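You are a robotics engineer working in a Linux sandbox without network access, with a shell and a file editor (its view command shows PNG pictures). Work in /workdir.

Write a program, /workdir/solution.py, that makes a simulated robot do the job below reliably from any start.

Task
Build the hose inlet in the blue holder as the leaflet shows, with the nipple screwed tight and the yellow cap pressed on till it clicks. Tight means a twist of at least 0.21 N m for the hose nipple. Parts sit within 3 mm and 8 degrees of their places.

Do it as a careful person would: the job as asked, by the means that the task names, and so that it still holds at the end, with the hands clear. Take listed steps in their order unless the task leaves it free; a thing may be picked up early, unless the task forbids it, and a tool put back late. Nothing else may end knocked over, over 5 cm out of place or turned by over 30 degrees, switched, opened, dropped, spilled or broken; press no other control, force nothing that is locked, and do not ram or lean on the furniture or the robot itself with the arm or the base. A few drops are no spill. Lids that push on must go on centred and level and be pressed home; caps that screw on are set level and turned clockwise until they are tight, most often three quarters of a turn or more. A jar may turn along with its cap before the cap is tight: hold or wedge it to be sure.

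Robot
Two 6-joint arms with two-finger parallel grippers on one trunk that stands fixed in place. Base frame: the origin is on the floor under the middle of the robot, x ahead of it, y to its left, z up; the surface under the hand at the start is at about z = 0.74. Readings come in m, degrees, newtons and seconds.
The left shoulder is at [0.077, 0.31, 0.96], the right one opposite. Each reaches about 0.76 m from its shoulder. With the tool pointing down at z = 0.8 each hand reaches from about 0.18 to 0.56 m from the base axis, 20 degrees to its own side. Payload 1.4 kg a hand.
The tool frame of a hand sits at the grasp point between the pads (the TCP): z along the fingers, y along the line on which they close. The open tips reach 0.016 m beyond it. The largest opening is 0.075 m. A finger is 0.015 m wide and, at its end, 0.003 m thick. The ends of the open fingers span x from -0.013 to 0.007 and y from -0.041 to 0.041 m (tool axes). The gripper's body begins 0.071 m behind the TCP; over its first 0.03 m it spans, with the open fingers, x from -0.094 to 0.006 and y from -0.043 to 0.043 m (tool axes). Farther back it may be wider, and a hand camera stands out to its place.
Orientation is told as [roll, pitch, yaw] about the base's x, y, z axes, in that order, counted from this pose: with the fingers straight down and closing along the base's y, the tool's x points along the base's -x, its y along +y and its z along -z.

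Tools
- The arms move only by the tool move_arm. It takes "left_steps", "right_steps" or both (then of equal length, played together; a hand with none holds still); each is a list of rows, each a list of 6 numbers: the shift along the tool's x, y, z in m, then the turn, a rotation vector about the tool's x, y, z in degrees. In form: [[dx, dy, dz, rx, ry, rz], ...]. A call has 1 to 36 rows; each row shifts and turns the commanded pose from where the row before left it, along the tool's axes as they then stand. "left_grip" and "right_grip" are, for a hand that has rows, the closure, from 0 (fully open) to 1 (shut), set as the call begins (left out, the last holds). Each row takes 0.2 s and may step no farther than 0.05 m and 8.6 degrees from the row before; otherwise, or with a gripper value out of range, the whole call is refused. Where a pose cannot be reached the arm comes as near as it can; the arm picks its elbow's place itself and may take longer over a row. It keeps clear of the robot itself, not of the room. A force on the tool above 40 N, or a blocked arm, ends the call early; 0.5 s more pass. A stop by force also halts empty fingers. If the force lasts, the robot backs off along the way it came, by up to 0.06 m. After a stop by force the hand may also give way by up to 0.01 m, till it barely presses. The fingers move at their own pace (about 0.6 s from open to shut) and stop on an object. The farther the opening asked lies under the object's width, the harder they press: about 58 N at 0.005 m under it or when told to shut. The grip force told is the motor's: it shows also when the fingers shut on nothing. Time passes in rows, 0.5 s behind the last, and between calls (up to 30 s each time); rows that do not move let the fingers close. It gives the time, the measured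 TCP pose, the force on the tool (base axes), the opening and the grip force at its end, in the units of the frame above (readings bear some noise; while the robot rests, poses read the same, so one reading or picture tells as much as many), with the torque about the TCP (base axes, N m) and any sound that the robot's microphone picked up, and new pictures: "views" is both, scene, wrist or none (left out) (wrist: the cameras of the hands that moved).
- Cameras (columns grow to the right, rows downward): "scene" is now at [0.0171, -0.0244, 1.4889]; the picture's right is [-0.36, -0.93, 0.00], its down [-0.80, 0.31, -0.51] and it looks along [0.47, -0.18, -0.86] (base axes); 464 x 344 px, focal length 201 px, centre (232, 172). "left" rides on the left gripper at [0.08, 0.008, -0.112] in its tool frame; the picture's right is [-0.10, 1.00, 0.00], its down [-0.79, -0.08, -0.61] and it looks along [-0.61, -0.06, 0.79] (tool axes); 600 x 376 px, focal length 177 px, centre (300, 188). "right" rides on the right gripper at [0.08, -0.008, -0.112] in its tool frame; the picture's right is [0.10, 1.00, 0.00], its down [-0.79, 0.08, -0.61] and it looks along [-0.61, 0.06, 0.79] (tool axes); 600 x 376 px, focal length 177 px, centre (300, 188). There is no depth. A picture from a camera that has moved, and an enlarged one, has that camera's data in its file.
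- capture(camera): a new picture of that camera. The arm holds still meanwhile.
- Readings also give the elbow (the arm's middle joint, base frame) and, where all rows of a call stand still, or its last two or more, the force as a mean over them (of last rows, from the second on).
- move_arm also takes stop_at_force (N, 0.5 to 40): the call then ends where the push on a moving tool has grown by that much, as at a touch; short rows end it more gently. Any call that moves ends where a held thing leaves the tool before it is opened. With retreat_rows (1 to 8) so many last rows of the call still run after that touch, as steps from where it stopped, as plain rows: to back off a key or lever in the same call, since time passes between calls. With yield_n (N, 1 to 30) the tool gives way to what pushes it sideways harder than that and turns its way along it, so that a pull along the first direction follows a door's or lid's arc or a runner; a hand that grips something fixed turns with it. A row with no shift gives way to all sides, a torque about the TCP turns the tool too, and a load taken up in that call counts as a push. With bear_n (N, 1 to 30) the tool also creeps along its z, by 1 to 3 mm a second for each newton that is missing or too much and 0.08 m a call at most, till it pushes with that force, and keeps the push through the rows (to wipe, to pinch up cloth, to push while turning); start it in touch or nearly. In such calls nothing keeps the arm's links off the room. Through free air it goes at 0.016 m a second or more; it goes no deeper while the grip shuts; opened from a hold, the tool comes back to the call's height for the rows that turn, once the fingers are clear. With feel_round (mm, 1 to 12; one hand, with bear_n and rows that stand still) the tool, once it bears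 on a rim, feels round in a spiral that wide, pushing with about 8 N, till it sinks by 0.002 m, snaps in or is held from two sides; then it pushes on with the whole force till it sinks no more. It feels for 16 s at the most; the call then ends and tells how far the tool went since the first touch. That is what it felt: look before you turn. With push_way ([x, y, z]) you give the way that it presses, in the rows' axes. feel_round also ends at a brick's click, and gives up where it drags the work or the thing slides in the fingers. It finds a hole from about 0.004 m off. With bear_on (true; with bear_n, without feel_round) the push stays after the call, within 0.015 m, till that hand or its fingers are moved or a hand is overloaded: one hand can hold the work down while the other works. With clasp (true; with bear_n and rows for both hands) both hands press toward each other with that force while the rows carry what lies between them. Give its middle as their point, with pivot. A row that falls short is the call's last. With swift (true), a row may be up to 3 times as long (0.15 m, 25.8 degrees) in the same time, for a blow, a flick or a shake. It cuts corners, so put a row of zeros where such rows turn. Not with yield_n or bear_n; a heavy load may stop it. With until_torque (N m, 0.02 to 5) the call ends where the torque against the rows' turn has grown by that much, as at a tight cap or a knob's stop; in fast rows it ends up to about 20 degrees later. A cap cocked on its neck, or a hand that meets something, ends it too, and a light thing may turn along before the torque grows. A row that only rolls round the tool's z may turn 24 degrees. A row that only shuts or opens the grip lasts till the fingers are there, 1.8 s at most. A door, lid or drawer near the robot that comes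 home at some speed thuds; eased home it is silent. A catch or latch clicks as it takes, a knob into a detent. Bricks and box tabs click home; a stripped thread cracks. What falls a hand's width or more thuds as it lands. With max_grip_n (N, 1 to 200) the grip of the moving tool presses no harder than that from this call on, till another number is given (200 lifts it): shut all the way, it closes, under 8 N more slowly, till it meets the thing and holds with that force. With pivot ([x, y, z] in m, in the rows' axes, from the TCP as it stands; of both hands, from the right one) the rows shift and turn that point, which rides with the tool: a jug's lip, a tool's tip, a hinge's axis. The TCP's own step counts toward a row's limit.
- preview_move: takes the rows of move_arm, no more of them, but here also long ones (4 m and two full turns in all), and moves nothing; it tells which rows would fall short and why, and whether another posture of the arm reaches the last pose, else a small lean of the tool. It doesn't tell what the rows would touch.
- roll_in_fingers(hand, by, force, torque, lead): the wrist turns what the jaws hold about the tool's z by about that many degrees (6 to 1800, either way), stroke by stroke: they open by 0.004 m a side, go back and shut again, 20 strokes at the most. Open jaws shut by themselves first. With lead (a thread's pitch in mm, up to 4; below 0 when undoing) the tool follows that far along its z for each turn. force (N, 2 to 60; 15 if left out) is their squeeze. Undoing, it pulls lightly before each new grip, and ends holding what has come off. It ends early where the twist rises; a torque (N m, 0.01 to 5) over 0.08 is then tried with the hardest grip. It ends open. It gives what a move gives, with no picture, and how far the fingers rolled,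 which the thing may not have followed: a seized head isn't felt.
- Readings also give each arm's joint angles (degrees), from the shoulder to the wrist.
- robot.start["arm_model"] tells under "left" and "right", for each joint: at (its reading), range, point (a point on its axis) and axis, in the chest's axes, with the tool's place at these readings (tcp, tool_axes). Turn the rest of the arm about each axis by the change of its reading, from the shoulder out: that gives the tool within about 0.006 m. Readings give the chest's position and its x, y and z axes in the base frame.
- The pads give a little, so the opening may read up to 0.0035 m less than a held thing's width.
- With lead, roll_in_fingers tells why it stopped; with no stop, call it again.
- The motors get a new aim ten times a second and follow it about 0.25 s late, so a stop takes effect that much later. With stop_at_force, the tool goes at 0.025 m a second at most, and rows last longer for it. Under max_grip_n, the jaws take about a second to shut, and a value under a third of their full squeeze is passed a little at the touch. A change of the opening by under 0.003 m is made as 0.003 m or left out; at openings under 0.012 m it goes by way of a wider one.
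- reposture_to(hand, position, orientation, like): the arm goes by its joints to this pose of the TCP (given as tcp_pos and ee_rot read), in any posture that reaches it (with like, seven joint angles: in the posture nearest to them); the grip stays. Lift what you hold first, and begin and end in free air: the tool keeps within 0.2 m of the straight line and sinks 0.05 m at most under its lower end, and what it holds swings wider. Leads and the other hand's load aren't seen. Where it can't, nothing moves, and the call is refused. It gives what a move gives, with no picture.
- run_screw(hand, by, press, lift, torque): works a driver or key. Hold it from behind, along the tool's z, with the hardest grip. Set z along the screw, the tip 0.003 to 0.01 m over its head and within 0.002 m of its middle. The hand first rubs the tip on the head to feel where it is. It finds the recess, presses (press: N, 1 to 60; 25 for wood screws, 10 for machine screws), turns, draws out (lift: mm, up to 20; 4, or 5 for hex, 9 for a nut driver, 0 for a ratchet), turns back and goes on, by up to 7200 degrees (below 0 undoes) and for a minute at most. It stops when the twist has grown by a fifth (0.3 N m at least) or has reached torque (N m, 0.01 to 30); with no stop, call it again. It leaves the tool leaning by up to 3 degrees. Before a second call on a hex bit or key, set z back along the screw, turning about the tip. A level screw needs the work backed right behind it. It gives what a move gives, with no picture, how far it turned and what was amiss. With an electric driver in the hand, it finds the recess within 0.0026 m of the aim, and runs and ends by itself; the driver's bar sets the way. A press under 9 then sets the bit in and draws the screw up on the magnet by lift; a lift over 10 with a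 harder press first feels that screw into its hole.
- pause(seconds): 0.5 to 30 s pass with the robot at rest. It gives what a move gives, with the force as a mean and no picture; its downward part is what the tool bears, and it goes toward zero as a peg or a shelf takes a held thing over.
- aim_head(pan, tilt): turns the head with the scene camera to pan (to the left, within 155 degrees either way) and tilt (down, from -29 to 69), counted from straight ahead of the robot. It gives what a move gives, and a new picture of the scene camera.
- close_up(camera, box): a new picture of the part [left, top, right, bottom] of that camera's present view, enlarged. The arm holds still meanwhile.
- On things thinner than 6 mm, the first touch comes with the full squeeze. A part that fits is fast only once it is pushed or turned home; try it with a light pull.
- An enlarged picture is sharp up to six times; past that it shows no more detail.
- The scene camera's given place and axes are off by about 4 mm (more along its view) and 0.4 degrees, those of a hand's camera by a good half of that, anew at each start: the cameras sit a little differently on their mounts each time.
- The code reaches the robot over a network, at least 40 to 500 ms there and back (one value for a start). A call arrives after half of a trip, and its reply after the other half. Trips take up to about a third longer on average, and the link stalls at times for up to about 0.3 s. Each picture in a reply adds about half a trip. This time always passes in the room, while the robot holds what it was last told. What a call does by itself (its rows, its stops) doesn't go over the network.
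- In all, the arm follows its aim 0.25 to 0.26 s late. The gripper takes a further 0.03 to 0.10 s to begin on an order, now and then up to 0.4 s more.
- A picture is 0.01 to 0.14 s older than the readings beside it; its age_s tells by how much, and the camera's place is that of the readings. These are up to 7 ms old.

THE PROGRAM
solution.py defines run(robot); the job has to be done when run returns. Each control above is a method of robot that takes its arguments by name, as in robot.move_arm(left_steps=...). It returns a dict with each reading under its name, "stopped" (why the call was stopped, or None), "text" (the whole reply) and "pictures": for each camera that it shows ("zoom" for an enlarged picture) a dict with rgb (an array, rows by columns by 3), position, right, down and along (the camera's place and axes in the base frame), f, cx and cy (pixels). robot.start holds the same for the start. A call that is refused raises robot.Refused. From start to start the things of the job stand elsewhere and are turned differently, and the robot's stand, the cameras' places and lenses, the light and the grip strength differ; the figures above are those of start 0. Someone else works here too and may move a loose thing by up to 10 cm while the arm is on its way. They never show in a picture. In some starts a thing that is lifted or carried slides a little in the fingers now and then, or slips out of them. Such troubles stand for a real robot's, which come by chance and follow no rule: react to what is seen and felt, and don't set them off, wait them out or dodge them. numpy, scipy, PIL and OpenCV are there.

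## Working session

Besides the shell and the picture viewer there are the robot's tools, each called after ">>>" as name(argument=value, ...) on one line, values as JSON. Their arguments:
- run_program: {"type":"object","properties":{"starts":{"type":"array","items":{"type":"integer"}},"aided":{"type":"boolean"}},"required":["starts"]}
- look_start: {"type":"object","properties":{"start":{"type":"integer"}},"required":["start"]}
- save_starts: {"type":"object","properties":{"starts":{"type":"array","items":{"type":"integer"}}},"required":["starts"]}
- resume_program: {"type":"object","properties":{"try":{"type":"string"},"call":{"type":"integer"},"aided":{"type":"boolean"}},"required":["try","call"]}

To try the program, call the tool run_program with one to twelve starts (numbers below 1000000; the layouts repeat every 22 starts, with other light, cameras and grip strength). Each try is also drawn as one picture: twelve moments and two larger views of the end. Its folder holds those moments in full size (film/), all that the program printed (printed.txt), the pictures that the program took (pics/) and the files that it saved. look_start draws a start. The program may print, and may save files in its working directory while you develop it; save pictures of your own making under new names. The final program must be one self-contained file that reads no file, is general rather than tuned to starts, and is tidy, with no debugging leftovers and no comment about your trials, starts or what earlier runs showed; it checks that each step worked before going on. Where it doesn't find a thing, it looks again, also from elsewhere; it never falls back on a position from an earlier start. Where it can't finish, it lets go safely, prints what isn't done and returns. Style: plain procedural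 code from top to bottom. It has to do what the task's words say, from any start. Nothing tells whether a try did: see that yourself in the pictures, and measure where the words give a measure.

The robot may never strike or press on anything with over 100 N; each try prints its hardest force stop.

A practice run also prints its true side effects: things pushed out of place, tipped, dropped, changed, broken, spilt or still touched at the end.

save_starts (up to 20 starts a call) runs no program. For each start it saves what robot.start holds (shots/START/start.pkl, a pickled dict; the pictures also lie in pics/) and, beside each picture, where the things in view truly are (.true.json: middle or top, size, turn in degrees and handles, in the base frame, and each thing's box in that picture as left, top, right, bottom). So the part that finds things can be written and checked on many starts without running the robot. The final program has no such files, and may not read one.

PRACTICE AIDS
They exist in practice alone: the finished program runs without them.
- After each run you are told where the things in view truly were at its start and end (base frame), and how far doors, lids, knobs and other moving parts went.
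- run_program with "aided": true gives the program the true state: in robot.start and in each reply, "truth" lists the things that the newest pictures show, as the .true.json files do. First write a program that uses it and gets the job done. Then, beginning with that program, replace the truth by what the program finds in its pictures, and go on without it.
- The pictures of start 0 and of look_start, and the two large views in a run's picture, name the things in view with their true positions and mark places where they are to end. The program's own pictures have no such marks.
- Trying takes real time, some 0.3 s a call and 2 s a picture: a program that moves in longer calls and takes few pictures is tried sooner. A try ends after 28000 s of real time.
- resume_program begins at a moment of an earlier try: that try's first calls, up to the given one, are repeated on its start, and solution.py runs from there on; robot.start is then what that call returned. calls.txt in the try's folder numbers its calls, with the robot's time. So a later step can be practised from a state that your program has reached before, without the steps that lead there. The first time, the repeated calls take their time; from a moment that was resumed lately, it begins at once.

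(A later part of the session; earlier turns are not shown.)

```bash
cd /workdir; cat dev/tools.py dev/exp1.py dev/mk.sh mont.py; cat dev/k.py | head -150
```

```text
# ---- development only
import pickle, sys, time
np.set_printoptions(precision=3, suppress=True, linewidth=200)
MMDEG = np.array([1e3, 1e3, 1e3, 57.3, 57.3, 57.3])
DEV = dict(log=[], n=0, save=True)
def trace(what, view, shape, pose, covers, quality, change=None):
    DEV['n'] += 1
    print(f"  [{DEV['n']}] c{len(DEV['log'])} {what} {view['camera']} q={quality:.2f}", '' if change is None else (change*MMDEG).round(1))
    if not DEV['save']: return
    img = view['rgb'].copy()
    for _, _, places, _ in outline(view, shape, pose, covers):
        for u, v in places: img[int(v), int(u)] = (255, 0, 255)
    cv2.putText(img, f"{DEV['n']} {what} {quality:.2f}", (4, 16), 0, 0.55, (255, 255, 0), 1)
    cv2.imwrite(f"fit_{DEV['n']:03d}.jpg", img[..., ::-1], [cv2.IMWRITE_JPEG_QUALITY, 92])
    DEV.setdefault('fits', []).append(dict(n=DEV['n'], what=what, view=dict(view), pose=pose, covers=list(covers), q=quality, call=len(DEV['log']),
        tool=None if view['camera']=='scene' else true_tool(view['camera']), holder=holder_pose()))
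class Log:
    def __init__(s, robot):
        s.r = robot; s.start = robot.start; s.Refused = robot.Refused
    def __getattr__(s, n):
        f = getattr(s.r, n)
        def g(**k):
            r = f(**k)
            DEV['log'].append((n, k, {a: b for a, b in r.items() if a != 'pictures'}))
            odd = [l for l in r['text'].split('\n') if not l.startswith(('t:', 'left_', 'right_', 'chest', 'head pan')) and 'times; it has' not in l and 'joints allow' not in l]
            if odd or r['stopped']: print(f"  c{len(DEV['log'])} {n}", r['stopped'], odd)
            return r
        return g
def dev_run(robot, main):
    t = time.process_time()
    try: main(Log(robot))
    finally:
        print('cpu', round(time.process_time() - t, 1))
        pickle.dump(dict(log=DEV['log'], fits=DEV.get('fits'), extra=DEV.get('extra'), S={k: v for k, v in S.items() if k != 'robot'}), open('log.pkl', 'wb'))
SOLIDS={}
def main(robot):
    S.update(robot=robot,held={},things={},built={},lens=dict(robot.start['pictures']))
    start_calibration(robot.start)
    for h in SIDE: play(h,by_joints(h,S['aim'][h],park_pose(h)))
    r=note(robot.aim_head(pan=-3,tilt=58)); pic=r['pictures']['scene']; S['lens']['scene']=pic; S['head']=told_eye(pic)
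    T={t['name']:t for t in r['truth']}
    view=dict(pic,eye=S['head']); v,u=np.nonzero(tone('blue',pic['rgb'])>0.7); P=on_plane(view,np.c_[u,v]+.5,0.76)
    H=np.median(P[(P[:,0]>0.3)&(P[:,0]<0.58)&(abs(P[:,1])<0.4)],0); S['state'][:3]=H[0],H[1],-90
    sight_holder('scene',rough=True)
    for n,t in T.items():
        if n!='leaflet' and 'board' not in n: DEV.setdefault('extra',[]).append((n,t,look('scene',np.array(t['centre']),0.1),None))
    for h in ('right','left'):
        H=holder_pose()[:3,3]+[0,0,0.02]; az=heading(H-shoulder(h))
        for k,(yaw,tilt,back,out) in enumerate([(0,15,0.1,0.06),(75,20,0.08,0.04),(30,35,0.07,0),(-75,20,0.08,0.04),(-20,0,0.08,0.09)]):
            for more in range(0,40,5):
                G=hand_pose(H,az+yaw*(1-more/60),tilt+more)@shift(out,0,-back)
                if leeway(h,G)>4: break
            play(h,by_joints(h,S['aim'][h],as_read(h,G)))
            if k==0: sight_fingers(h)
            sight_holder(h,rough=k<2)
        for n,t in T.items():
            P=np.array(t['centre']); 
            if n=='leaflet' or 'board' in n or (P[1]>H[1])!=(h=='left'): continue
            az=heading(P-shoulder(h))
            for yaw,tilt,back,out in [(0,0,0.04,0.05),(50,15,0.04,0),(0,40,0.04,0),(-50,15,0.04,0)]:
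                for more in range(0,40,5):
                    G=hand_pose(P+[0,0,0.012],az+yaw*(1-more/60),tilt+more)@shift(out,0,-back)
                    if leeway(h,G)>4: break
                else: continue
                if G[0,3]>0.6 or tilt+more>42: continue
                up=lambda T: shift(z=0.03)@T
                play(h,straight(S['aim'][h],up(S['aim'][h]))+by_joints(h,up(S['aim'][h]),as_read(h,G)) if yaw==0 and tilt==0 else by_joints(h,S['aim'][h],as_read(h,G)))
                e=[]
                for i in range(4):
                    e.append(norm(offset(G,true_tool(h))[:3])*1000)
                    settle(h,G,0.0003,1)
                print(n,np.round(e,1),round(norm(offset(G,true_tool(h))[:3])*1000,1))
                DEV['extra'].append((n,t,look(h,P,0.05 if t['size'][0]<0.025 else 0.08),hand_solids(h)))
        print(S['lag'][h])
        play(h,straight(S['aim'][h],shift(z=0.03)@S['aim'][h])); play(h,by_joints(h,S['aim'][h],park_pose(h)))
    for k,s in SLOT.items(): print(k,S['state'][s]*(MMDEG if 'mount' in k or k=='scene' else 1),np.sqrt(np.diag(S['covariance']))[s]*(MMDEG if 'mount' in k or k=='scene' else 1))
def run(robot): dev_run(robot,main)
cd /workdir; cat src/*.py dev/tools.py > dev/sol.py
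import sys
from PIL import Image
def mont(files,out,cols=3,scale=1.0):
    ims=[Image.open(f).convert('RGB') for f in files]
    ims=[i.resize((int(i.width*scale),int(i.height*scale)),Image.LANCZOS) for i in ims]
    w=max(i.width for i in ims);h=max(i.height for i in ims)
    rows=(len(ims)+cols-1)//cols
    M=Image.new('RGB',(w*cols,h*rows))
    for k,i in enumerate(ims): M.paste(i,((k%cols)*w,(k//cols)*h))
    M.save(out)
if __name__=='__main__':
    mont(sys.argv[4:],sys.argv[1],int(sys.argv[2]),float(sys.argv[3]))
import numpy as np, pickle, time, os
from scipy.spatial.transform import Rotation as Rot
np.set_printoptions(precision=4,suppress=True,linewidth=200)
R0=np.diag([-1.,1.,-1.])
def rot_of(rpy): return Rot.from_euler('xyz',rpy,degrees=True).as_matrix()@R0
def rpy_of(R): return Rot.from_matrix(R@R0).as_euler('xyz',degrees=True)
def pose(r,h): return np.array(r[h+'_tcp_pos']),rot_of(r[h+'_ee_rot'])
def rows_to(p0,Ra,p1,Rb,step=0.04,ang=7.0):
    rv=Rot.from_matrix(Ra.T@Rb).as_rotvec()
    n=max(1,int(np.ceil(np.linalg.norm(p1-p0)/step)),int(np.ceil(np.degrees(np.linalg.norm(rv))/ang)))
    rows=[];R=Ra
    for i in range(n):
        rows.append([*map(float,R.T@(p1-p0)/n),*map(float,np.degrees(rv)/n)])
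        R=R@Rot.from_rotvec(rv/n).as_matrix()
    return rows
class Log:
    def __init__(s,robot):
        s.r=robot;s.log=[('start',{},robot.start)];s.start=robot.start;s.Refused=robot.Refused
    def __getattr__(s,n):
        f=getattr(s.r,n)
        def g(**k):
            r=f(**k); s.log.append((n,k,r)); return r
        return g
    def save(s): pickle.dump(s.log,open('log.pkl','wb'))
CMD={}
def go(robot,h,p,R,step=0.04,ang=7.0,**k):
    rows=rows_to(*CMD[h],np.array(p,float),R,step,ang)
    while rows:
        r=robot.move_arm(**{h+'_steps':rows[:36]},**k); rows=rows[36:]
    CMD[h]=(np.array(p,float),R)
    q,Q=pose(r,h)
    print(h,'t',r['t'],'cmd',np.array(p),rpy_of(R).round(1),'err mm',((q-p)*1000).round(1),np.degrees(Rot.from_matrix(Q@R.T).as_rotvec()).round(2),'F',r[h+'_wrist_force'],r['stopped'])
    return r
def project(pic,P):
    d=np.asarray(P,float)-np.array(pic['position'])
    z=d@np.array(pic['along'])
    return np.stack([pic['cx']+pic['f']*(d@np.array(pic['right']))/z,pic['cy']+pic['f']*(d@np.array(pic['down']))/z],-1)
def zoom(robot,cam,pic,P,w):
    u,v=project(pic,P); H,W=pic['rgb'].shape[:2]; h=w*H/W
    u=min(max(u,w/2),W-w/2); v=min(max(v,h/2),H-h/2)
    return robot.close_up(camera=cam,box=[int(u-w/2),int(v-h/2),int(u+w/2),int(v+h/2)])['pictures']['zoom']
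def run(robot):
    robot=Log(robot)
    for h in('left','right'): CMD[h]=pose(robot.start,h)
    try: main(robot)
    finally: robot.save()
SIDE={'left':1.0,'right':-1.0}
LOW=np.array([-148,-88,2,-88,2,-118.]); HIGH=np.array([173,118,175,88,178,118.])
def Rax(axis,deg): return Rot.from_rotvec(np.radians(deg)*np.asarray(axis,float)).as_matrix()
L1,L2,L3,L4,OFF,BEND=0.264,0.2522,0.074,0.166,0.044,13.75
def fk(h,q):
    s=SIDE[h]
    R=Rax([0,0,1],-s*q[0]); p=np.array([0.06,0.3*s,0.96])+R@[0.02,0,0]
    R=R@Rax([0,1,0],q[1]); p=p+R@[0,0,L1]
    R=R@Rax([0,1,0],q[2]); p=p+R@Rax([0,1,0],-BEND)@[0,0,L2]
    R=R@Rax([0,1,0],q[3]); p=p+R@[0,0,L3]
    R=R@Rax([1,0,0],-s*(q[4]-90))@Rax([0,0,1],-s*q[5])
    return p+R@[OFF,0,L4],R
def ik(h,p,R):
    s=SIDE[h]
    w=p-R@[OFF,0,L4]-[0.06,0.3*s,0.96]
    az=np.degrees(np.arctan2(w[1],w[0])); A=Rax([0,0,1],az)
    M=A.T@R; w=A.T@w
    pitch=np.degrees(np.arctan2(M[0,2],M[2,2]))%360
    lean=-np.degrees(np.arcsin(np.clip(M[1,2],-1,1)))
    N=(Rax([0,1,0],pitch)@Rax([1,0,0],lean)).T@M
    roll=np.degrees(np.arctan2(N[1,0],N[0,0]))
    x=w[0]-0.02-L3*np.sin(np.radians(pitch)); z=w[2]-L3*np.cos(np.radians(pitch))
    c=(x*x+z*z-L1*L1-L2*L2)/(2*L1*L2)
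    if abs(c)>1: return None
    b=np.arccos(c)
    q2=np.degrees(np.arctan2(x,z)-np.arctan2(L2*np.sin(b),L1+L2*np.cos(b))); q3=np.degrees(b)+BEND
    return np.array([-s*az,q2,q3,pitch-q2-q3,90-s*lean,-s*roll])
def joints(r,h): return np.delete(np.array(r[h+'_joint angles']),2)
def ok(h,p,R,m=3):
    q=ik(h,np.array(p,float),R)
    return q is not None and np.all(q>LOW+m) and np.all(q<HIGH-m) and q[2]>22
def jrows(h,p0,Ra,p1,Rb):
    qa,qb=ik(h,p0,Ra),ik(h,p1,Rb)
    for n in range(1,200):
        P=[(p0,Ra)]+[fk(h,qa+(qb-qa)*i/n) for i in range(1,n+1)]
        rows=[[*map(float,A.T@(b-a)),*map(float,np.degrees(Rot.from_matrix(A.T@B).as_rotvec()))] for (a,A),(b,B) in zip(P,P[1:])]
        r=np.array(rows)
        if np.linalg.norm(r[:,:3],axis=1).max()<0.045 and np.linalg.norm(r[:,3:],axis=1).max()<8: return rows
def park(robot):
    rows={}
    for h in SIDE:
        p,R=np.array([0.2,0.55*SIDE[h],0.97]),rot_of([0,0,45*SIDE[h]])
        rows[h]=jrows(h,*CMD[h],p,R); CMD[h]=(p,R)
    n=max(map(len,rows.values()))
    return robot.move_arm(**{h+'_steps':v+[[0]*6]*(n-len(v)) for h,v in rows.items()})
def ray(pic,uv):
    uv=np.asarray(uv,float)
    return np.array(pic['along'])+np.multiply.outer((uv[...,0]-pic['cx'])/pic['f'],pic['right'])+np.multiply.outer((uv[...,1]-pic['cy'])/pic['f'],pic['down'])
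def on_plane(pic,uv,z):
    d=ray(pic,uv); o=np.array(pic['position'])
    return o+d*((z-o[2])/d[...,2])[...,None]
def blue(pic):
    im=pic['rgb'].astype(float); H,W=im.shape[:2]
    v,u=np.nonzero((im[...,2]>1.35*im[...,1])&(im[...,2]>1.8*im[...,0])&(im[...,2]>60))
    P=on_plane(pic,np.c_[u,v]+.5,0.76)
    k=(P[:,0]>0.3)&(P[:,0]<0.58)&(abs(P[:,1])<0.4)
    return np.median(P[k],0)
def jgo(robot,h,p,R,**k):
    rows=jrows(h,*CMD[h],np.array(p,float),R)+[[0]*6]
    while rows:
        r=robot.move_arm(**{h+'_steps':rows[:36]},**(k if len(rows)<=36 else {})); rows=rows[36:]
    CMD[h]=(np.array(p,float),R)
    q,Q=pose(r,h)
    if 'out of reach' in r['text'] or r['stopped']:
        print('!!',[l for l in r['text'].split('\n') if 'reach' in l],r['stopped']); CMD[h]=(q,Q)
    return r
def links(h,q):
    """axes, points of the six joints"""
    s=SIDE[h]; A=[];P=[]
    p=np.array([0.06,0.3*s,0.96]); A.append([0,0,-s]);P.append(p)
    R=Rax([0,0,1],-s*q[0]); p=p+R@[0.02,0,0]; A.append(R[:,1]);P.append(p)
    R=R@Rax([0,1,0],q[1]); p=p+R@[0,0,L1]; A.append(R[:,1]);P.append(p)
    R=R@Rax([0,1,0],q[2]); p=p+R@Rax([0,1,0],-BEND)@[0,0,L2]; A.append(R[:,1]);P.append(p)
    R=R@Rax([0,1,0],q[3]); p=p+R@[0,0,L3]; A.append(-s*R[:,0]);P.append(p)
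    R=R@Rax([1,0,0],-s*(q[4]-90)); A.append(-s*R[:,2]);P.append(p)
    return np.array(A,float),np.array(P)
import cv2
def frame(p=(0,0,0),R=np.eye(3)):
    T=np.eye(4); T[:3,:3]=R; T[:3,3]=p
    return T
inv=np.linalg.inv
def carry(T,P): return np.asarray(P,float)@T[:3,:3].T+T[:3,3]
def eye_of(pic):
    R=Rot.from_matrix(np.array([pic['right'],pic['down'],pic['along']]).T).as_matrix()
    return frame(pic['position'],R)
def pixels(pic,P):
    return np.array([pic['cx'],pic['cy']])+pic['f']*P[...,:2]/np.maximum(P[...,2:],1e-3)
def turned(*profile,n=48,phase=0.0):
    a=np.radians(phase+np.arange(n)*360/n)
    return np.vstack([np.c_[r*np.cos(a),r*np.sin(a),np.full(n,z)] for r,z in profile])/1000
def block(x,y,z,bevel=0.0):
    lo,hi=np.array([x,y,z],float).T
    S=np.array([[i,j,k] for i in(-1,1) for j in(-1,1) for k in(-1,1)])
    return np.vstack([(lo+hi)/2+S*((hi-lo)/2-bevel*(1-e)) for e in np.eye(3)])/1000
def hull(uv):
    k=cv2.convexHull(uv.astype(np.float32),returnPoints=False).ravel()
    e=np.roll(uv[k],-1,0)-uv[k]; L=np.maximum(np.hypot(*e.T),1e-9)
    n=np.c_[e[:,1],-e[:,0]]/L[:,None]
    return k,L,n
def outside(uv,P):
    k,L,n=hull(uv)
    good=L>0.05
    if not good.any(): return np.full(len(P),1e3)
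    return (P@n[good].T-(uv[k]*n).sum(1)[good]).max(1)
```

View /workdir/start0/pics/000_scene.png

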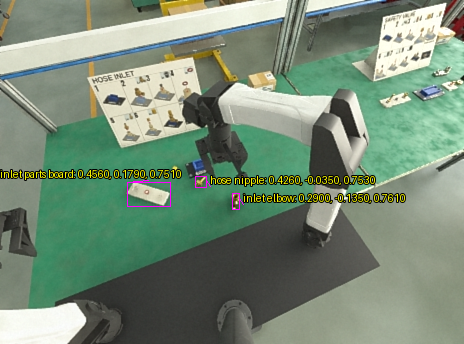

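```bash
cd /workdir; sed -n 150,293p dev/k.py; ls runs/009_start0 runs/009_start0/pics | head -100
```

```text
    return (P@n[good].T-(uv[k]*n).sum(1)[good]).max(1)
def tone(kind,rgb):
    r,g,b=np.moveaxis(np.log(np.maximum(rgb,0)+10.0),-1,0)
    if kind=='yellow': return np.clip(r-b,-0.3,0.7)
    if kind=='blue': return np.clip(b-(r+g)/2,0.15,0.8)*1.5
    if kind=='red': return np.clip(r-g,0,0.8)
    if kind=='plate': return -np.clip(g-r,0.0,0.5)*1.5
    if kind=='light': return (r+g+b)/3*0.7
    if kind=='dark': return -(r+g+b)/3*0.7
    if kind=='finger': return -np.clip(g-r,0.1,0.5)-g*0.5
def outline(pic,T,shape,covers,gap=4.0):
    """shape: list of (kind, solids, front solids)."""
    out=[]
    H,W=pic['rgb'].shape[:2]
    for gi,(kind,solids,front) in enumerate(shape):
        flat=[pixels(pic,carry(T,V)) for V in solids]
        over=[pixels(pic,carry(T,V)) for V in front]+covers
        for si,(V,uv) in enumerate(zip(solids,flat)):
            k,L,n=hull(uv)
            end=np.cumsum(L); s=np.arange(gap/2,min(end[-1],4000),gap)
            e=np.searchsorted(end,s); w=(1-(end[e]-s)/L[e])[:,None]
            i,j=k[e],k[(e+1)%len(k)]
            X=V[i]*(1-w)+V[j]*w; P=pixels(pic,carry(T,X))
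            keep=(P>3).all(1)&(P<[W-3,H-3]).all(1)
            for sj,o in enumerate(flat):
                if sj!=si: keep&=outside(o,P+1.5*n[e])>1.0
            for o in over: keep&=outside(o,P)>3.0
            out.append((kind,X[keep],P[keep],n[e][keep],(gi,si,i[keep],j[keep],w[keep])))
    return out
def edges(img,kind,P,n,reach):
    s=np.arange(-reach-4,reach+5,dtype=float)
    t=np.c_[-n[:,1],n[:,0]]
    prof=0
    for d in(-1.3,0,1.3):
        Q=(P[:,None]+s[None,:,None]*n[:,None]+d*t[:,None]-0.5).astype(np.float32)
        prof=prof+cv2.remap(img,Q[...,0],Q[...,1],cv2.INTER_LINEAR,borderMode=cv2.BORDER_REPLICATE)/3
    F=tone(kind,prof)
    step=(F[:,3:-5]+F[:,2:-6]-F[:,5:-3]-F[:,6:-2])/2
    best=np.argmax(step*(1-0.4*(s[4:-4]/reach)**2),1); rows=np.arange(len(P))
    power=step[rows,best]
    win=prof[rows[:,None],best[:,None]+np.arange(1,8)]
    axis=win[:,:2].mean(1)-win[:,-2:].mean(1)
    slope=np.maximum(-np.einsum('ijk,ik->ij',np.diff(win,axis=1),axis),0)**2+1e-9
    return s[4:-4][best]+slope@np.arange(-2.5,3)/slope.sum(1),power
def measure(pic,T,shape,covers,reach):
    img=pic['rgb'].astype(np.float32)
    X,N,D,Wt,I=[],[],[],[],[]
    for kind,x,P,n,tag in outline(pic,T,shape,covers):
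        if len(x):
            d,power=edges(img,kind,P,n,reach)
            X.append(x);N.append(n);D.append(((P+d[:,None]*n)*n).sum(1));Wt.append(np.clip((power-0.08)/0.15,0,1));I.append(tag)
    if not X: return None
    return np.vstack(X),np.vstack(N),np.concatenate(D),np.concatenate(Wt),I
def nudged(T,d): return frame(T[:3,3]+d[:3],Rot.from_rotvec(d[3:]).as_matrix()@T[:3,:3])
def offset(T,T0): return np.r_[T[:3,3]-T0[:3,3],Rot.from_matrix(T[:3,:3]@T0[:3,:3].T).as_rotvec()]
def fit(pic,eye,shape,T0,spread,covers=(),reaches=(16,10,6,4,3),start=None):
    T=T0 if start is None else start
    prior=np.diag(1/np.r_[np.array(spread[:3])/1000,np.radians(spread[3:])]**2)
    E=inv(eye); covers=[pixels(pic,carry(E,V)) for V in covers]
    for reach in reaches:
        m=measure(pic,E@T,shape,covers,reach)
        if m is None: return T0,0.0,prior
        X,N,D,W,_=m
        for scale in(reach/2,reach/3,reach/5):
            Xw=carry(T,X); Xc=carry(E,Xw)
            miss=D-(pixels(pic,Xc)*N).sum(1)
            g=np.c_[N,-(N*Xc[:,:2]).sum(1)/Xc[:,2]]*(pic['f']/Xc[:,2:])@E[:3,:3]
            J=np.c_[g,np.cross(Xw-T[:3,3],g)]
            w=W/(1+(miss/scale)**2)**2/(4*scale**2)
            info=J.T@(J*w[:,None])
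            T=nudged(T,np.linalg.solve(info+prior,J.T@(w*miss)-prior@offset(T,T0)))
    return T,float(np.mean(W*(abs(miss)<1.5))),info
def draw(pic,T,shape,covers=(),img=None,k=1):
    img=cv2.resize(pic['rgb'],None,fx=k,fy=k,interpolation=cv2.INTER_CUBIC) if img is None else img
    for kind,x,P,n,tag in outline(pic,T,shape,list(covers)):
        for u,v in P*k: img[int(v),int(u)]=(255,0,255); img[int(v),int(u)+1]=(255,0,255);img[int(v)+1,int(u)]=(255,0,255)
    return img
def refine(obs,make,dims,fixed=(),rounds=6,reaches=(8,6,4,3,3,3),extra=None):
    """obs: list of dict(pic,eye,T,spread,covers,arg); dims: dict."""
    from scipy.optimize import least_squares
    names=[k for k in dims if k not in fixed]; d0=dict(dims); dims=dict(dims)
    for reach in reaches:
        A=np.zeros((len(names),len(names))); b=np.zeros(len(names)); rs=[]
        for o in obs:
            arg=o.get('arg',()); shape=make(dims,*arg); pic=o['pic']; E=inv(o['eye'])
            o['T'],o['q'],_=fit(pic,o['eye'],shape,o['T0'],o['spread'],o['covers'],(reach,reach),start=o.get('T'))
            T=o['T']
            X,N,D,W,I=measure(pic,E@T,shape,[pixels(pic,carry(E,V)) for V in o['covers']],reach)
            def res(dd,T):
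                sh=make(dd,*arg)
                X=np.vstack([sh[gi][1][si][i]*(1-w)+sh[gi][1][si][j]*w for gi,si,i,j,w in I])
                return (pixels(pic,carry(E@T,X))*N).sum(1)
            r0=res(dims,T); miss=D-r0
            Jd=np.array([(res({**dims,k:dims[k]+.01},T)-r0)/.01 for k in names]).T
            Jp=np.array([(res(dims,nudged(T,e*1e-5))-r0)/1e-5 for e in np.eye(6)]).T
            sc=reach/3; w=W/(1+(miss/sc)**2)**2/(4*sc**2)
            sp=o['spread']; prior=np.diag(1/np.r_[np.array(sp[:3])/1000,np.radians(sp[3:])]**2)
            Hpp=Jp.T@(Jp*w[:,None])+prior; Hdp=Jd.T@(Jp*w[:,None]); gp=Jp.T@(w*miss)-prior@offset(T,o['T0'])
            A+=Jd.T@(Jd*w[:,None])-Hdp@np.linalg.solve(Hpp,Hdp.T); b+=Jd.T@(w*miss)-Hdp@np.linalg.solve(Hpp,gp)
            rs.append(np.median(abs(miss)))
        A+=np.eye(len(names))/2**2; b-=np.array([dims[k]-d0[k] for k in names])/2**2
        st=np.linalg.solve(A,b)
        for k,s in zip(names,st): dims[k]+=s
    sd=np.sqrt(np.diag(inv(A)))
    print(' '.join(f'{k}={dims[k]:.2f}({s:.2f})' for k,s in zip(names,sd)))
    print('q',np.round([o['q'] for o in obs],2),'res',np.round(rs,2))
    return dims
def bundle(groups,make,dims,fixed=(),reaches=(8,6,4,3,3,3),dsig=2.0):
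    """groups: list of dict(T0,spread,views=[dict(pic,eye,covers,arg)])"""
    names=[k for k in dims if k not in fixed]; d0=dict(dims); dims=dict(dims)
    for reach in reaches:
      for g in groups:
        g.setdefault('T',g['T0'])
        for o in g['views']:
            E=inv(o['eye']); o['m']=measure(o['pic'],E@g['T'],make(dims,*o.get('arg',())),[pixels(o['pic'],carry(E,V)) for V in o['covers']],reach)
      for sc in (reach/2,reach/4):
        A=np.zeros((len(names),len(names))); b=np.zeros(len(names))
        for g in groups:
            T=g['T']
            def pts(dd):
                out=[]
                for o in g['views']:
                    sh=make(dd,*o.get('arg',()))
                    out.append(np.vstack([sh[gi][1][si][i]*(1-w)+sh[gi][1][si][j]*w for gi,si,i,j,w in o['m'][4]]))
                return out
            def res(Xs,T): return np.concatenate([(pixels(o['pic'],carry(inv(o['eye'])@T,X))*o['m'][1]).sum(1) for o,X in zip(g['views'],Xs)])
            X0=pts(dims); r0=res(X0,T); miss=np.concatenate([o['m'][2] for o in g['views']])-r0; W=np.concatenate([o['m'][3] for o in g['views']])
            Jd=np.array([(res(pts({**dims,k:dims[k]+.01}),T)-r0)/.01 for k in names]).T
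            Jp=np.array([(res(X0,nudged(T,e*1e-5))-r0)/1e-5 for e in np.eye(6)]).T
            w=W/(1+(miss/sc)**2)**2/(4*sc**2)
            sp=g['spread']; prior=np.diag(1/np.r_[np.array(sp[:3])/1000,np.radians(sp[3:])]**2)
            Hpp=Jp.T@(Jp*w[:,None])+prior; Hdp=Jd.T@(Jp*w[:,None]); gp=Jp.T@(w*miss)-prior@offset(T,g['T0'])
            A+=Jd.T@(Jd*w[:,None])-Hdp@np.linalg.solve(Hpp,Hdp.T); b+=Jd.T@(w*miss)-Hdp@np.linalg.solve(Hpp,gp)
            g['s']=(Hpp,Hdp,gp); g['q']=np.mean(W*(abs(miss)<1.5)); g['res']=np.median(abs(miss))
        A+=np.eye(len(names))/dsig**2; b-=np.array([dims[k]-d0[k] for k in names])/dsig**2
        st=np.linalg.solve(A,b)
        for k,s in zip(names,st): dims[k]+=s
        for g in groups:
            Hpp,Hdp,gp=g['s']; g['T']=nudged(g['T'],np.linalg.solve(Hpp,gp-Hdp.T@st))
    sd=np.sqrt(np.diag(inv(A)))
    print(' '.join(f'{k}={dims[k]:.2f}({s:.2f})' for k,s in zip(names,sd)))
    print('q',np.round([g['q'] for g in groups],2),'res',np.round([g['res'] for g in groups],2))
    return dims
MMDEG=np.array([1e3,1e3,1e3,57.3,57.3,57.3])
runs/009_start0:
calls.txt
film
film.png
fit_001.jpg
fit_002.jpg
fit_003.jpg
fit_004.jpg
fit_005.jpg
fit_006.jpg
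fit_007.jpg
fit_008.jpg
fit_009.jpg
fit_010.jpg
fit_011.jpg
fit_012.jpg
fit_013.jpg
log.pkl
pics
printed.txt
solution.py

runs/009_start0/pics:
000_left.json
000_left.png
000_right.json
000_right.png
000_scene.json
000_scene.png
003_scene.json
003_scene.png
004_zoom.json
004_zoom.png
005_zoom.json
005_zoom.png
006_zoom.json
006_zoom.png
007_zoom.json
007_zoom.png
008_zoom.json
008_zoom.png
009_zoom.json
009_zoom.png
011_zoom.json
011_zoom.png
012_zoom.json
012_zoom.png
015_zoom.json
015_zoom.png
018_zoom.json
018_zoom.png
020_zoom.json
020_zoom.png
023_zoom.json
023_zoom.png
030_zoom.json
030_zoom.png
037_zoom.json
037_zoom.png
044_zoom.json
044_zoom.png
051_zoom.json
051_zoom.png
058_zoom.json
058_zoom.png
065_zoom.json
065_zoom.png
071_zoom.json
071_zoom.png
076_zoom.json
076_zoom.png
078_zoom.json
078_zoom.png
080_zoom.json
080_zoom.png
082_zoom.json
082_zoom.png
085_zoom.json
085_zoom.png
087_zoom.json
087_zoom.png
094_zoom.json
094_zoom.png
101_zoom.json
101_zoom.png
108_zoom.json
108_zoom.png
115_zoom.json
115_zoom.png
122_zoom.json
122_zoom.png
129_zoom.json
129_zoom.png
136_zoom.json
136_zoom.png
143_zoom.json
143_zoom.png
149_zoom.json
149_zoom.png
156_zoom.json
```

```bash
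cd /workdir; cat > /tmp/a.py <<'E'
import pickle,numpy as np,cv2
ims=[]
for s in (0,2,4,9):
    L=pickle.load(open(f'runs/009_start{s}/log.pkl','rb'))
    for i,(n,t,v,c) in enumerate(L['extra']):
        print(s,i,n,v['camera'],v['rgb'].shape,round(v['f']),t['centre'],t.get('turn',t.get('yaw')),t.get('tilt'))
        cv2.imwrite(f'/tmp/x_{s}_{i:02d}.png',v['rgb'][...,::-1])
    print(t)
E
python3 /tmp/a.py | head -120
```

```text
0 0 inlet elbow scene (344, 464, 3) 1210 [0.29, -0.135, 0.761] 155.0 0
0 1 mesh strainer scene (344, 464, 3) 1195 [0.514, -0.152, 0.747] 26.0 0
0 2 fibre gasket scene (344, 464, 3) 1191 [0.456, 0.179, 0.761] -129.0 0
0 3 hose nipple scene (344, 464, 3) 1195 [0.426, -0.035, 0.753] 34.0 90
0 4 dust cap scene (344, 464, 3) 1210 [0.523, 0.05, 0.75] -175.0 0
0 5 inlet elbow right (376, 600, 3) 965 [0.29, -0.135, 0.761] 155.0 0
0 6 inlet elbow right (376, 600, 3) 811 [0.29, -0.135, 0.761] 155.0 0
0 7 inlet elbow right (376, 600, 3) 817 [0.29, -0.135, 0.761] 155.0 0
0 8 mesh strainer right (376, 600, 3) 1062 [0.514, -0.152, 0.747] 26.0 0
0 9 mesh strainer right (376, 600, 3) 1056 [0.514, -0.152, 0.747] 26.0 0
0 10 mesh strainer right (376, 600, 3) 1062 [0.514, -0.152, 0.747] 26.0 0
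0 11 mesh strainer right (376, 600, 3) 1056 [0.514, -0.152, 0.747] 26.0 0
0 12 fibre gasket left (376, 600, 3) 1056 [0.456, 0.179, 0.761] -129.0 0
0 13 fibre gasket left (376, 600, 3) 1056 [0.456, 0.179, 0.761] -129.0 0
0 14 fibre gasket left (376, 600, 3) 1056 [0.456, 0.179, 0.761] -129.0 0
0 15 fibre gasket left (376, 600, 3) 1056 [0.456, 0.179, 0.761] -129.0 0
0 16 hose nipple left (376, 600, 3) 993 [0.426, -0.035, 0.753] 34.0 90
0 17 hose nipple left (376, 600, 3) 836 [0.426, -0.035, 0.753] 34.0 90
0 18 hose nipple left (376, 600, 3) 822 [0.426, -0.035, 0.753] 34.0 90
0 19 hose nipple left (376, 600, 3) 832 [0.426, -0.035, 0.753] 34.0 90
0 20 dust cap left (376, 600, 3) 1056 [0.523, 0.05, 0.75] -175.0 0
0 21 dust cap left (376, 600, 3) 1062 [0.523, 0.05, 0.75] -175.0 0
0 22 dust cap left (376, 600, 3) 1062 [0.523, 0.05, 0.75] -175.0 0
0 23 dust cap left (376, 600, 3) 1056 [0.523, 0.05, 0.75] -175.0 0
{'name': 'dust cap', 'centre': [0.523, 0.05, 0.75], 'size': [0.02, 0.019, 0.021], 'yaw': -175.0, 'tilt': 0, 'foot_top_z': [0.74, 0.761]}
2 0 inlet elbow scene (344, 464, 3) 1288 [0.512, -0.115, 0.761] 78.0 0
2 1 mesh strainer scene (344, 464, 3) 1288 [0.571, -0.092, 0.747] 23.0 0
2 2 fibre gasket scene (344, 464, 3) 1288 [0.354, 0.09, 0.761] -91.0 0
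2 3 hose nipple scene (344, 464, 3) 1271 [0.574, 0.178, 0.753] 48.0 90
2 4 dust cap scene (344, 464, 3) 1288 [0.6, -0.017, 0.75] -152.0 0
2 5 inlet elbow right (376, 600, 3) 979 [0.512, -0.115, 0.761] 78.0 0
2 6 inlet elbow right (376, 600, 3) 822 [0.512, -0.115, 0.761] 78.0 0
2 7 inlet elbow right (376, 600, 3) 811 [0.512, -0.115, 0.761] 78.0 0
2 8 inlet elbow right (376, 600, 3) 832 [0.512, -0.115, 0.761] 78.0 0
2 9 mesh strainer right (376, 600, 3) 1062 [0.571, -0.092, 0.747] 23.0 0
2 10 mesh strainer right (376, 600, 3) 1062 [0.571, -0.092, 0.747] 23.0 0
2 11 mesh strainer right (376, 600, 3) 1056 [0.571, -0.092, 0.747] 23.0 0
2 12 mesh strainer right (376, 600, 3) 1056 [0.571, -0.092, 0.747] 23.0 0
2 13 dust cap right (376, 600, 3) 1056 [0.6, -0.017, 0.75] -152.0 0
2 14 dust cap right (376, 600, 3) 1056 [0.6, -0.017, 0.75] -152.0 0
2 15 dust cap right (376, 600, 3) 1056 [0.6, -0.017, 0.75] -152.0 0
2 16 dust cap right (376, 600, 3) 1056 [0.6, -0.017, 0.75] -152.0 0
2 17 fibre gasket left (376, 600, 3) 1062 [0.354, 0.09, 0.761] -91.0 0
2 18 fibre gasket left (376, 600, 3) 1056 [0.354, 0.09, 0.761] -91.0 0
2 19 fibre gasket left (376, 600, 3) 1056 [0.354, 0.09, 0.761] -91.0 0
2 20 fibre gasket left (376, 600, 3) 1056 [0.354, 0.09, 0.761] -91.0 0
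2 21 hose nipple left (376, 600, 3) 983 [0.574, 0.178, 0.753] 48.0 90
2 22 hose nipple left (376, 600, 3) 812 [0.574, 0.178, 0.753] 48.0 90
2 23 hose nipple left (376, 600, 3) 793 [0.574, 0.178, 0.753] 48.0 90
2 24 hose nipple left (376, 600, 3) 817 [0.574, 0.178, 0.753] 48.0 90
{'name': 'hose nipple', 'centre': [0.574, 0.178, 0.753], 'size': [0.03, 0.026, 0.052], 'yaw': 48.0, 'tilt': 90, 'foot_top_z': [0.74, 0.766]}
4 0 inlet elbow scene (344, 464, 3) 1257 [0.516, -0.06, 0.761] -27.0 0
4 1 mesh strainer scene (344, 464, 3) 1257 [0.591, 0.021, 0.747] 20.0 0
4 2 fibre gasket scene (344, 464, 3) 1237 [0.531, 0.283, 0.761] -62.0 0
4 3 hose nipple scene (344, 464, 3) 1237 [0.587, 0.089, 0.753] 131.0 90
4 4 dust cap scene (344, 464, 3) 1257 [0.529, 0.101, 0.75] 164.0 0
4 5 inlet elbow right (376, 600, 3) 951 [0.516, -0.06, 0.761] -27.0 0
4 6 inlet elbow right (376, 600, 3) 802 [0.516, -0.06, 0.761] -27.0 0
4 7 inlet elbow right (376, 600, 3) 774 [0.516, -0.06, 0.761] -27.0 0
4 8 inlet elbow right (376, 600, 3) 802 [0.516, -0.06, 0.761] -27.0 0
4 9 mesh strainer right (376, 600, 3) 1056 [0.591, 0.021, 0.747] 20.0 0
4 10 mesh strainer right (376, 600, 3) 1056 [0.591, 0.021, 0.747] 20.0 0
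4 11 mesh strainer right (376, 600, 3) 1056 [0.591, 0.021, 0.747] 20.0 0
4 12 mesh strainer right (376, 600, 3) 1056 [0.591, 0.021, 0.747] 20.0 0
4 13 fibre gasket left (376, 600, 3) 1062 [0.531, 0.283, 0.761] -62.0 0
4 14 fibre gasket left (376, 600, 3) 1056 [0.531, 0.283, 0.761] -62.0 0
4 15 fibre gasket left (376, 600, 3) 1062 [0.531, 0.283, 0.761] -62.0 0
4 16 fibre gasket left (376, 600, 3) 1056 [0.531, 0.283, 0.761] -62.0 0
4 17 hose nipple left (376, 600, 3) 965 [0.587, 0.089, 0.753] 131.0 90
4 18 hose nipple left (376, 600, 3) 811 [0.587, 0.089, 0.753] 131.0 90
4 19 hose nipple left (376, 600, 3) 798 [0.587, 0.089, 0.753] 131.0 90
4 20 hose nipple left (376, 600, 3) 811 [0.587, 0.089, 0.753] 131.0 90
4 21 dust cap left (376, 600, 3) 1056 [0.529, 0.101, 0.75] 164.0 0
4 22 dust cap left (376, 600, 3) 1062 [0.529, 0.101, 0.75] 164.0 0
4 23 dust cap left (376, 600, 3) 1062 [0.529, 0.101, 0.75] 164.0 0
4 24 dust cap left (376, 600, 3) 1056 [0.529, 0.101, 0.75] 164.0 0
{'name': 'dust cap', 'centre': [0.529, 0.101, 0.75], 'size': [0.02, 0.019, 0.021], 'yaw': 164.0, 'tilt': 0, 'foot_top_z': [0.74, 0.761]}
9 0 inlet elbow scene (344, 464, 3) 1374 [0.552, -0.409, 0.761] 50.0 0
9 1 mesh strainer scene (344, 464, 3) 1374 [0.538, 0.152, 0.747] -3.0 0
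9 2 fibre gasket scene (344, 464, 3) 1370 [0.389, 0.064, 0.761] -91.0 0
9 3 hose nipple scene (344, 464, 3) 1392 [0.442, 0.108, 0.753] -128.0 90
9 4 dust cap scene (344, 464, 3) 1392 [0.481, -0.151, 0.75] 121.0 0
9 5 inlet elbow right (376, 600, 3) 948 [0.552, -0.409, 0.761] 50.0 0
9 6 inlet elbow right (376, 600, 3) 787 [0.552, -0.409, 0.761] 50.0 0
9 7 inlet elbow right (376, 600, 3) 774 [0.552, -0.409, 0.761] 50.0 0
9 8 inlet elbow right (376, 600, 3) 798 [0.552, -0.409, 0.761] 50.0 0
9 9 dust cap right (376, 600, 3) 1062 [0.481, -0.151, 0.75] 121.0 0
9 10 dust cap right (376, 600, 3) 1056 [0.481, -0.151, 0.75] 121.0 0
9 11 dust cap right (376, 600, 3) 1056 [0.481, -0.151, 0.75] 121.0 0
9 12 dust cap right (376, 600, 3) 1056 [0.481, -0.151, 0.75] 121.0 0
9 13 mesh strainer left (376, 600, 3) 1056 [0.538, 0.152, 0.747] -3.0 0
9 14 mesh strainer left (376, 600, 3) 1056 [0.538, 0.152, 0.747] -3.0 0
9 15 mesh strainer left (376, 600, 3) 1056 [0.538, 0.152, 0.747] -3.0 0
9 16 mesh strainer left (376, 600, 3) 1062 [0.538, 0.152, 0.747] -3.0 0
9 17 fibre gasket left (376, 600, 3) 1056 [0.389, 0.064, 0.761] -91.0 0
9 18 fibre gasket left (376, 600, 3) 1056 [0.389, 0.064, 0.761] -91.0 0
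9 19 fibre gasket left (376, 600, 3) 1062 [0.389, 0.064, 0.761] -91.0 0
9 20 fibre gasket left (376, 600, 3) 1056 [0.389, 0.064, 0.761] -91.0 0
9 21 hose nipple left (376, 600, 3) 993 [0.442, 0.108, 0.753] -128.0 90
9 22 hose nipple left (376, 600, 3) 836 [0.442, 0.108, 0.753] -128.0 90
9 23 hose nipple left (376, 600, 3) 811 [0.442, 0.108, 0.753] -128.0 90
9 24 hose nipple left (376, 600, 3) 842 [0.442, 0.108, 0.753] -128.0 90
{'name': 'hose nipple', 'centre': [0.442, 0.108, 0.753], 'size': [0.03, 0.026, 0.052], 'yaw': -128.0, 'tilt': 90, 'foot_top_z': [0.733, 0.772]}
```

```bash
cd /workdir; python3 mont.py /tmp/m1.png 4 0.75 /tmp/x_2_0[5-9].png /tmp/x_2_1[0-9].png /tmp/x_2_2*.png
```

```text
(no output)
```

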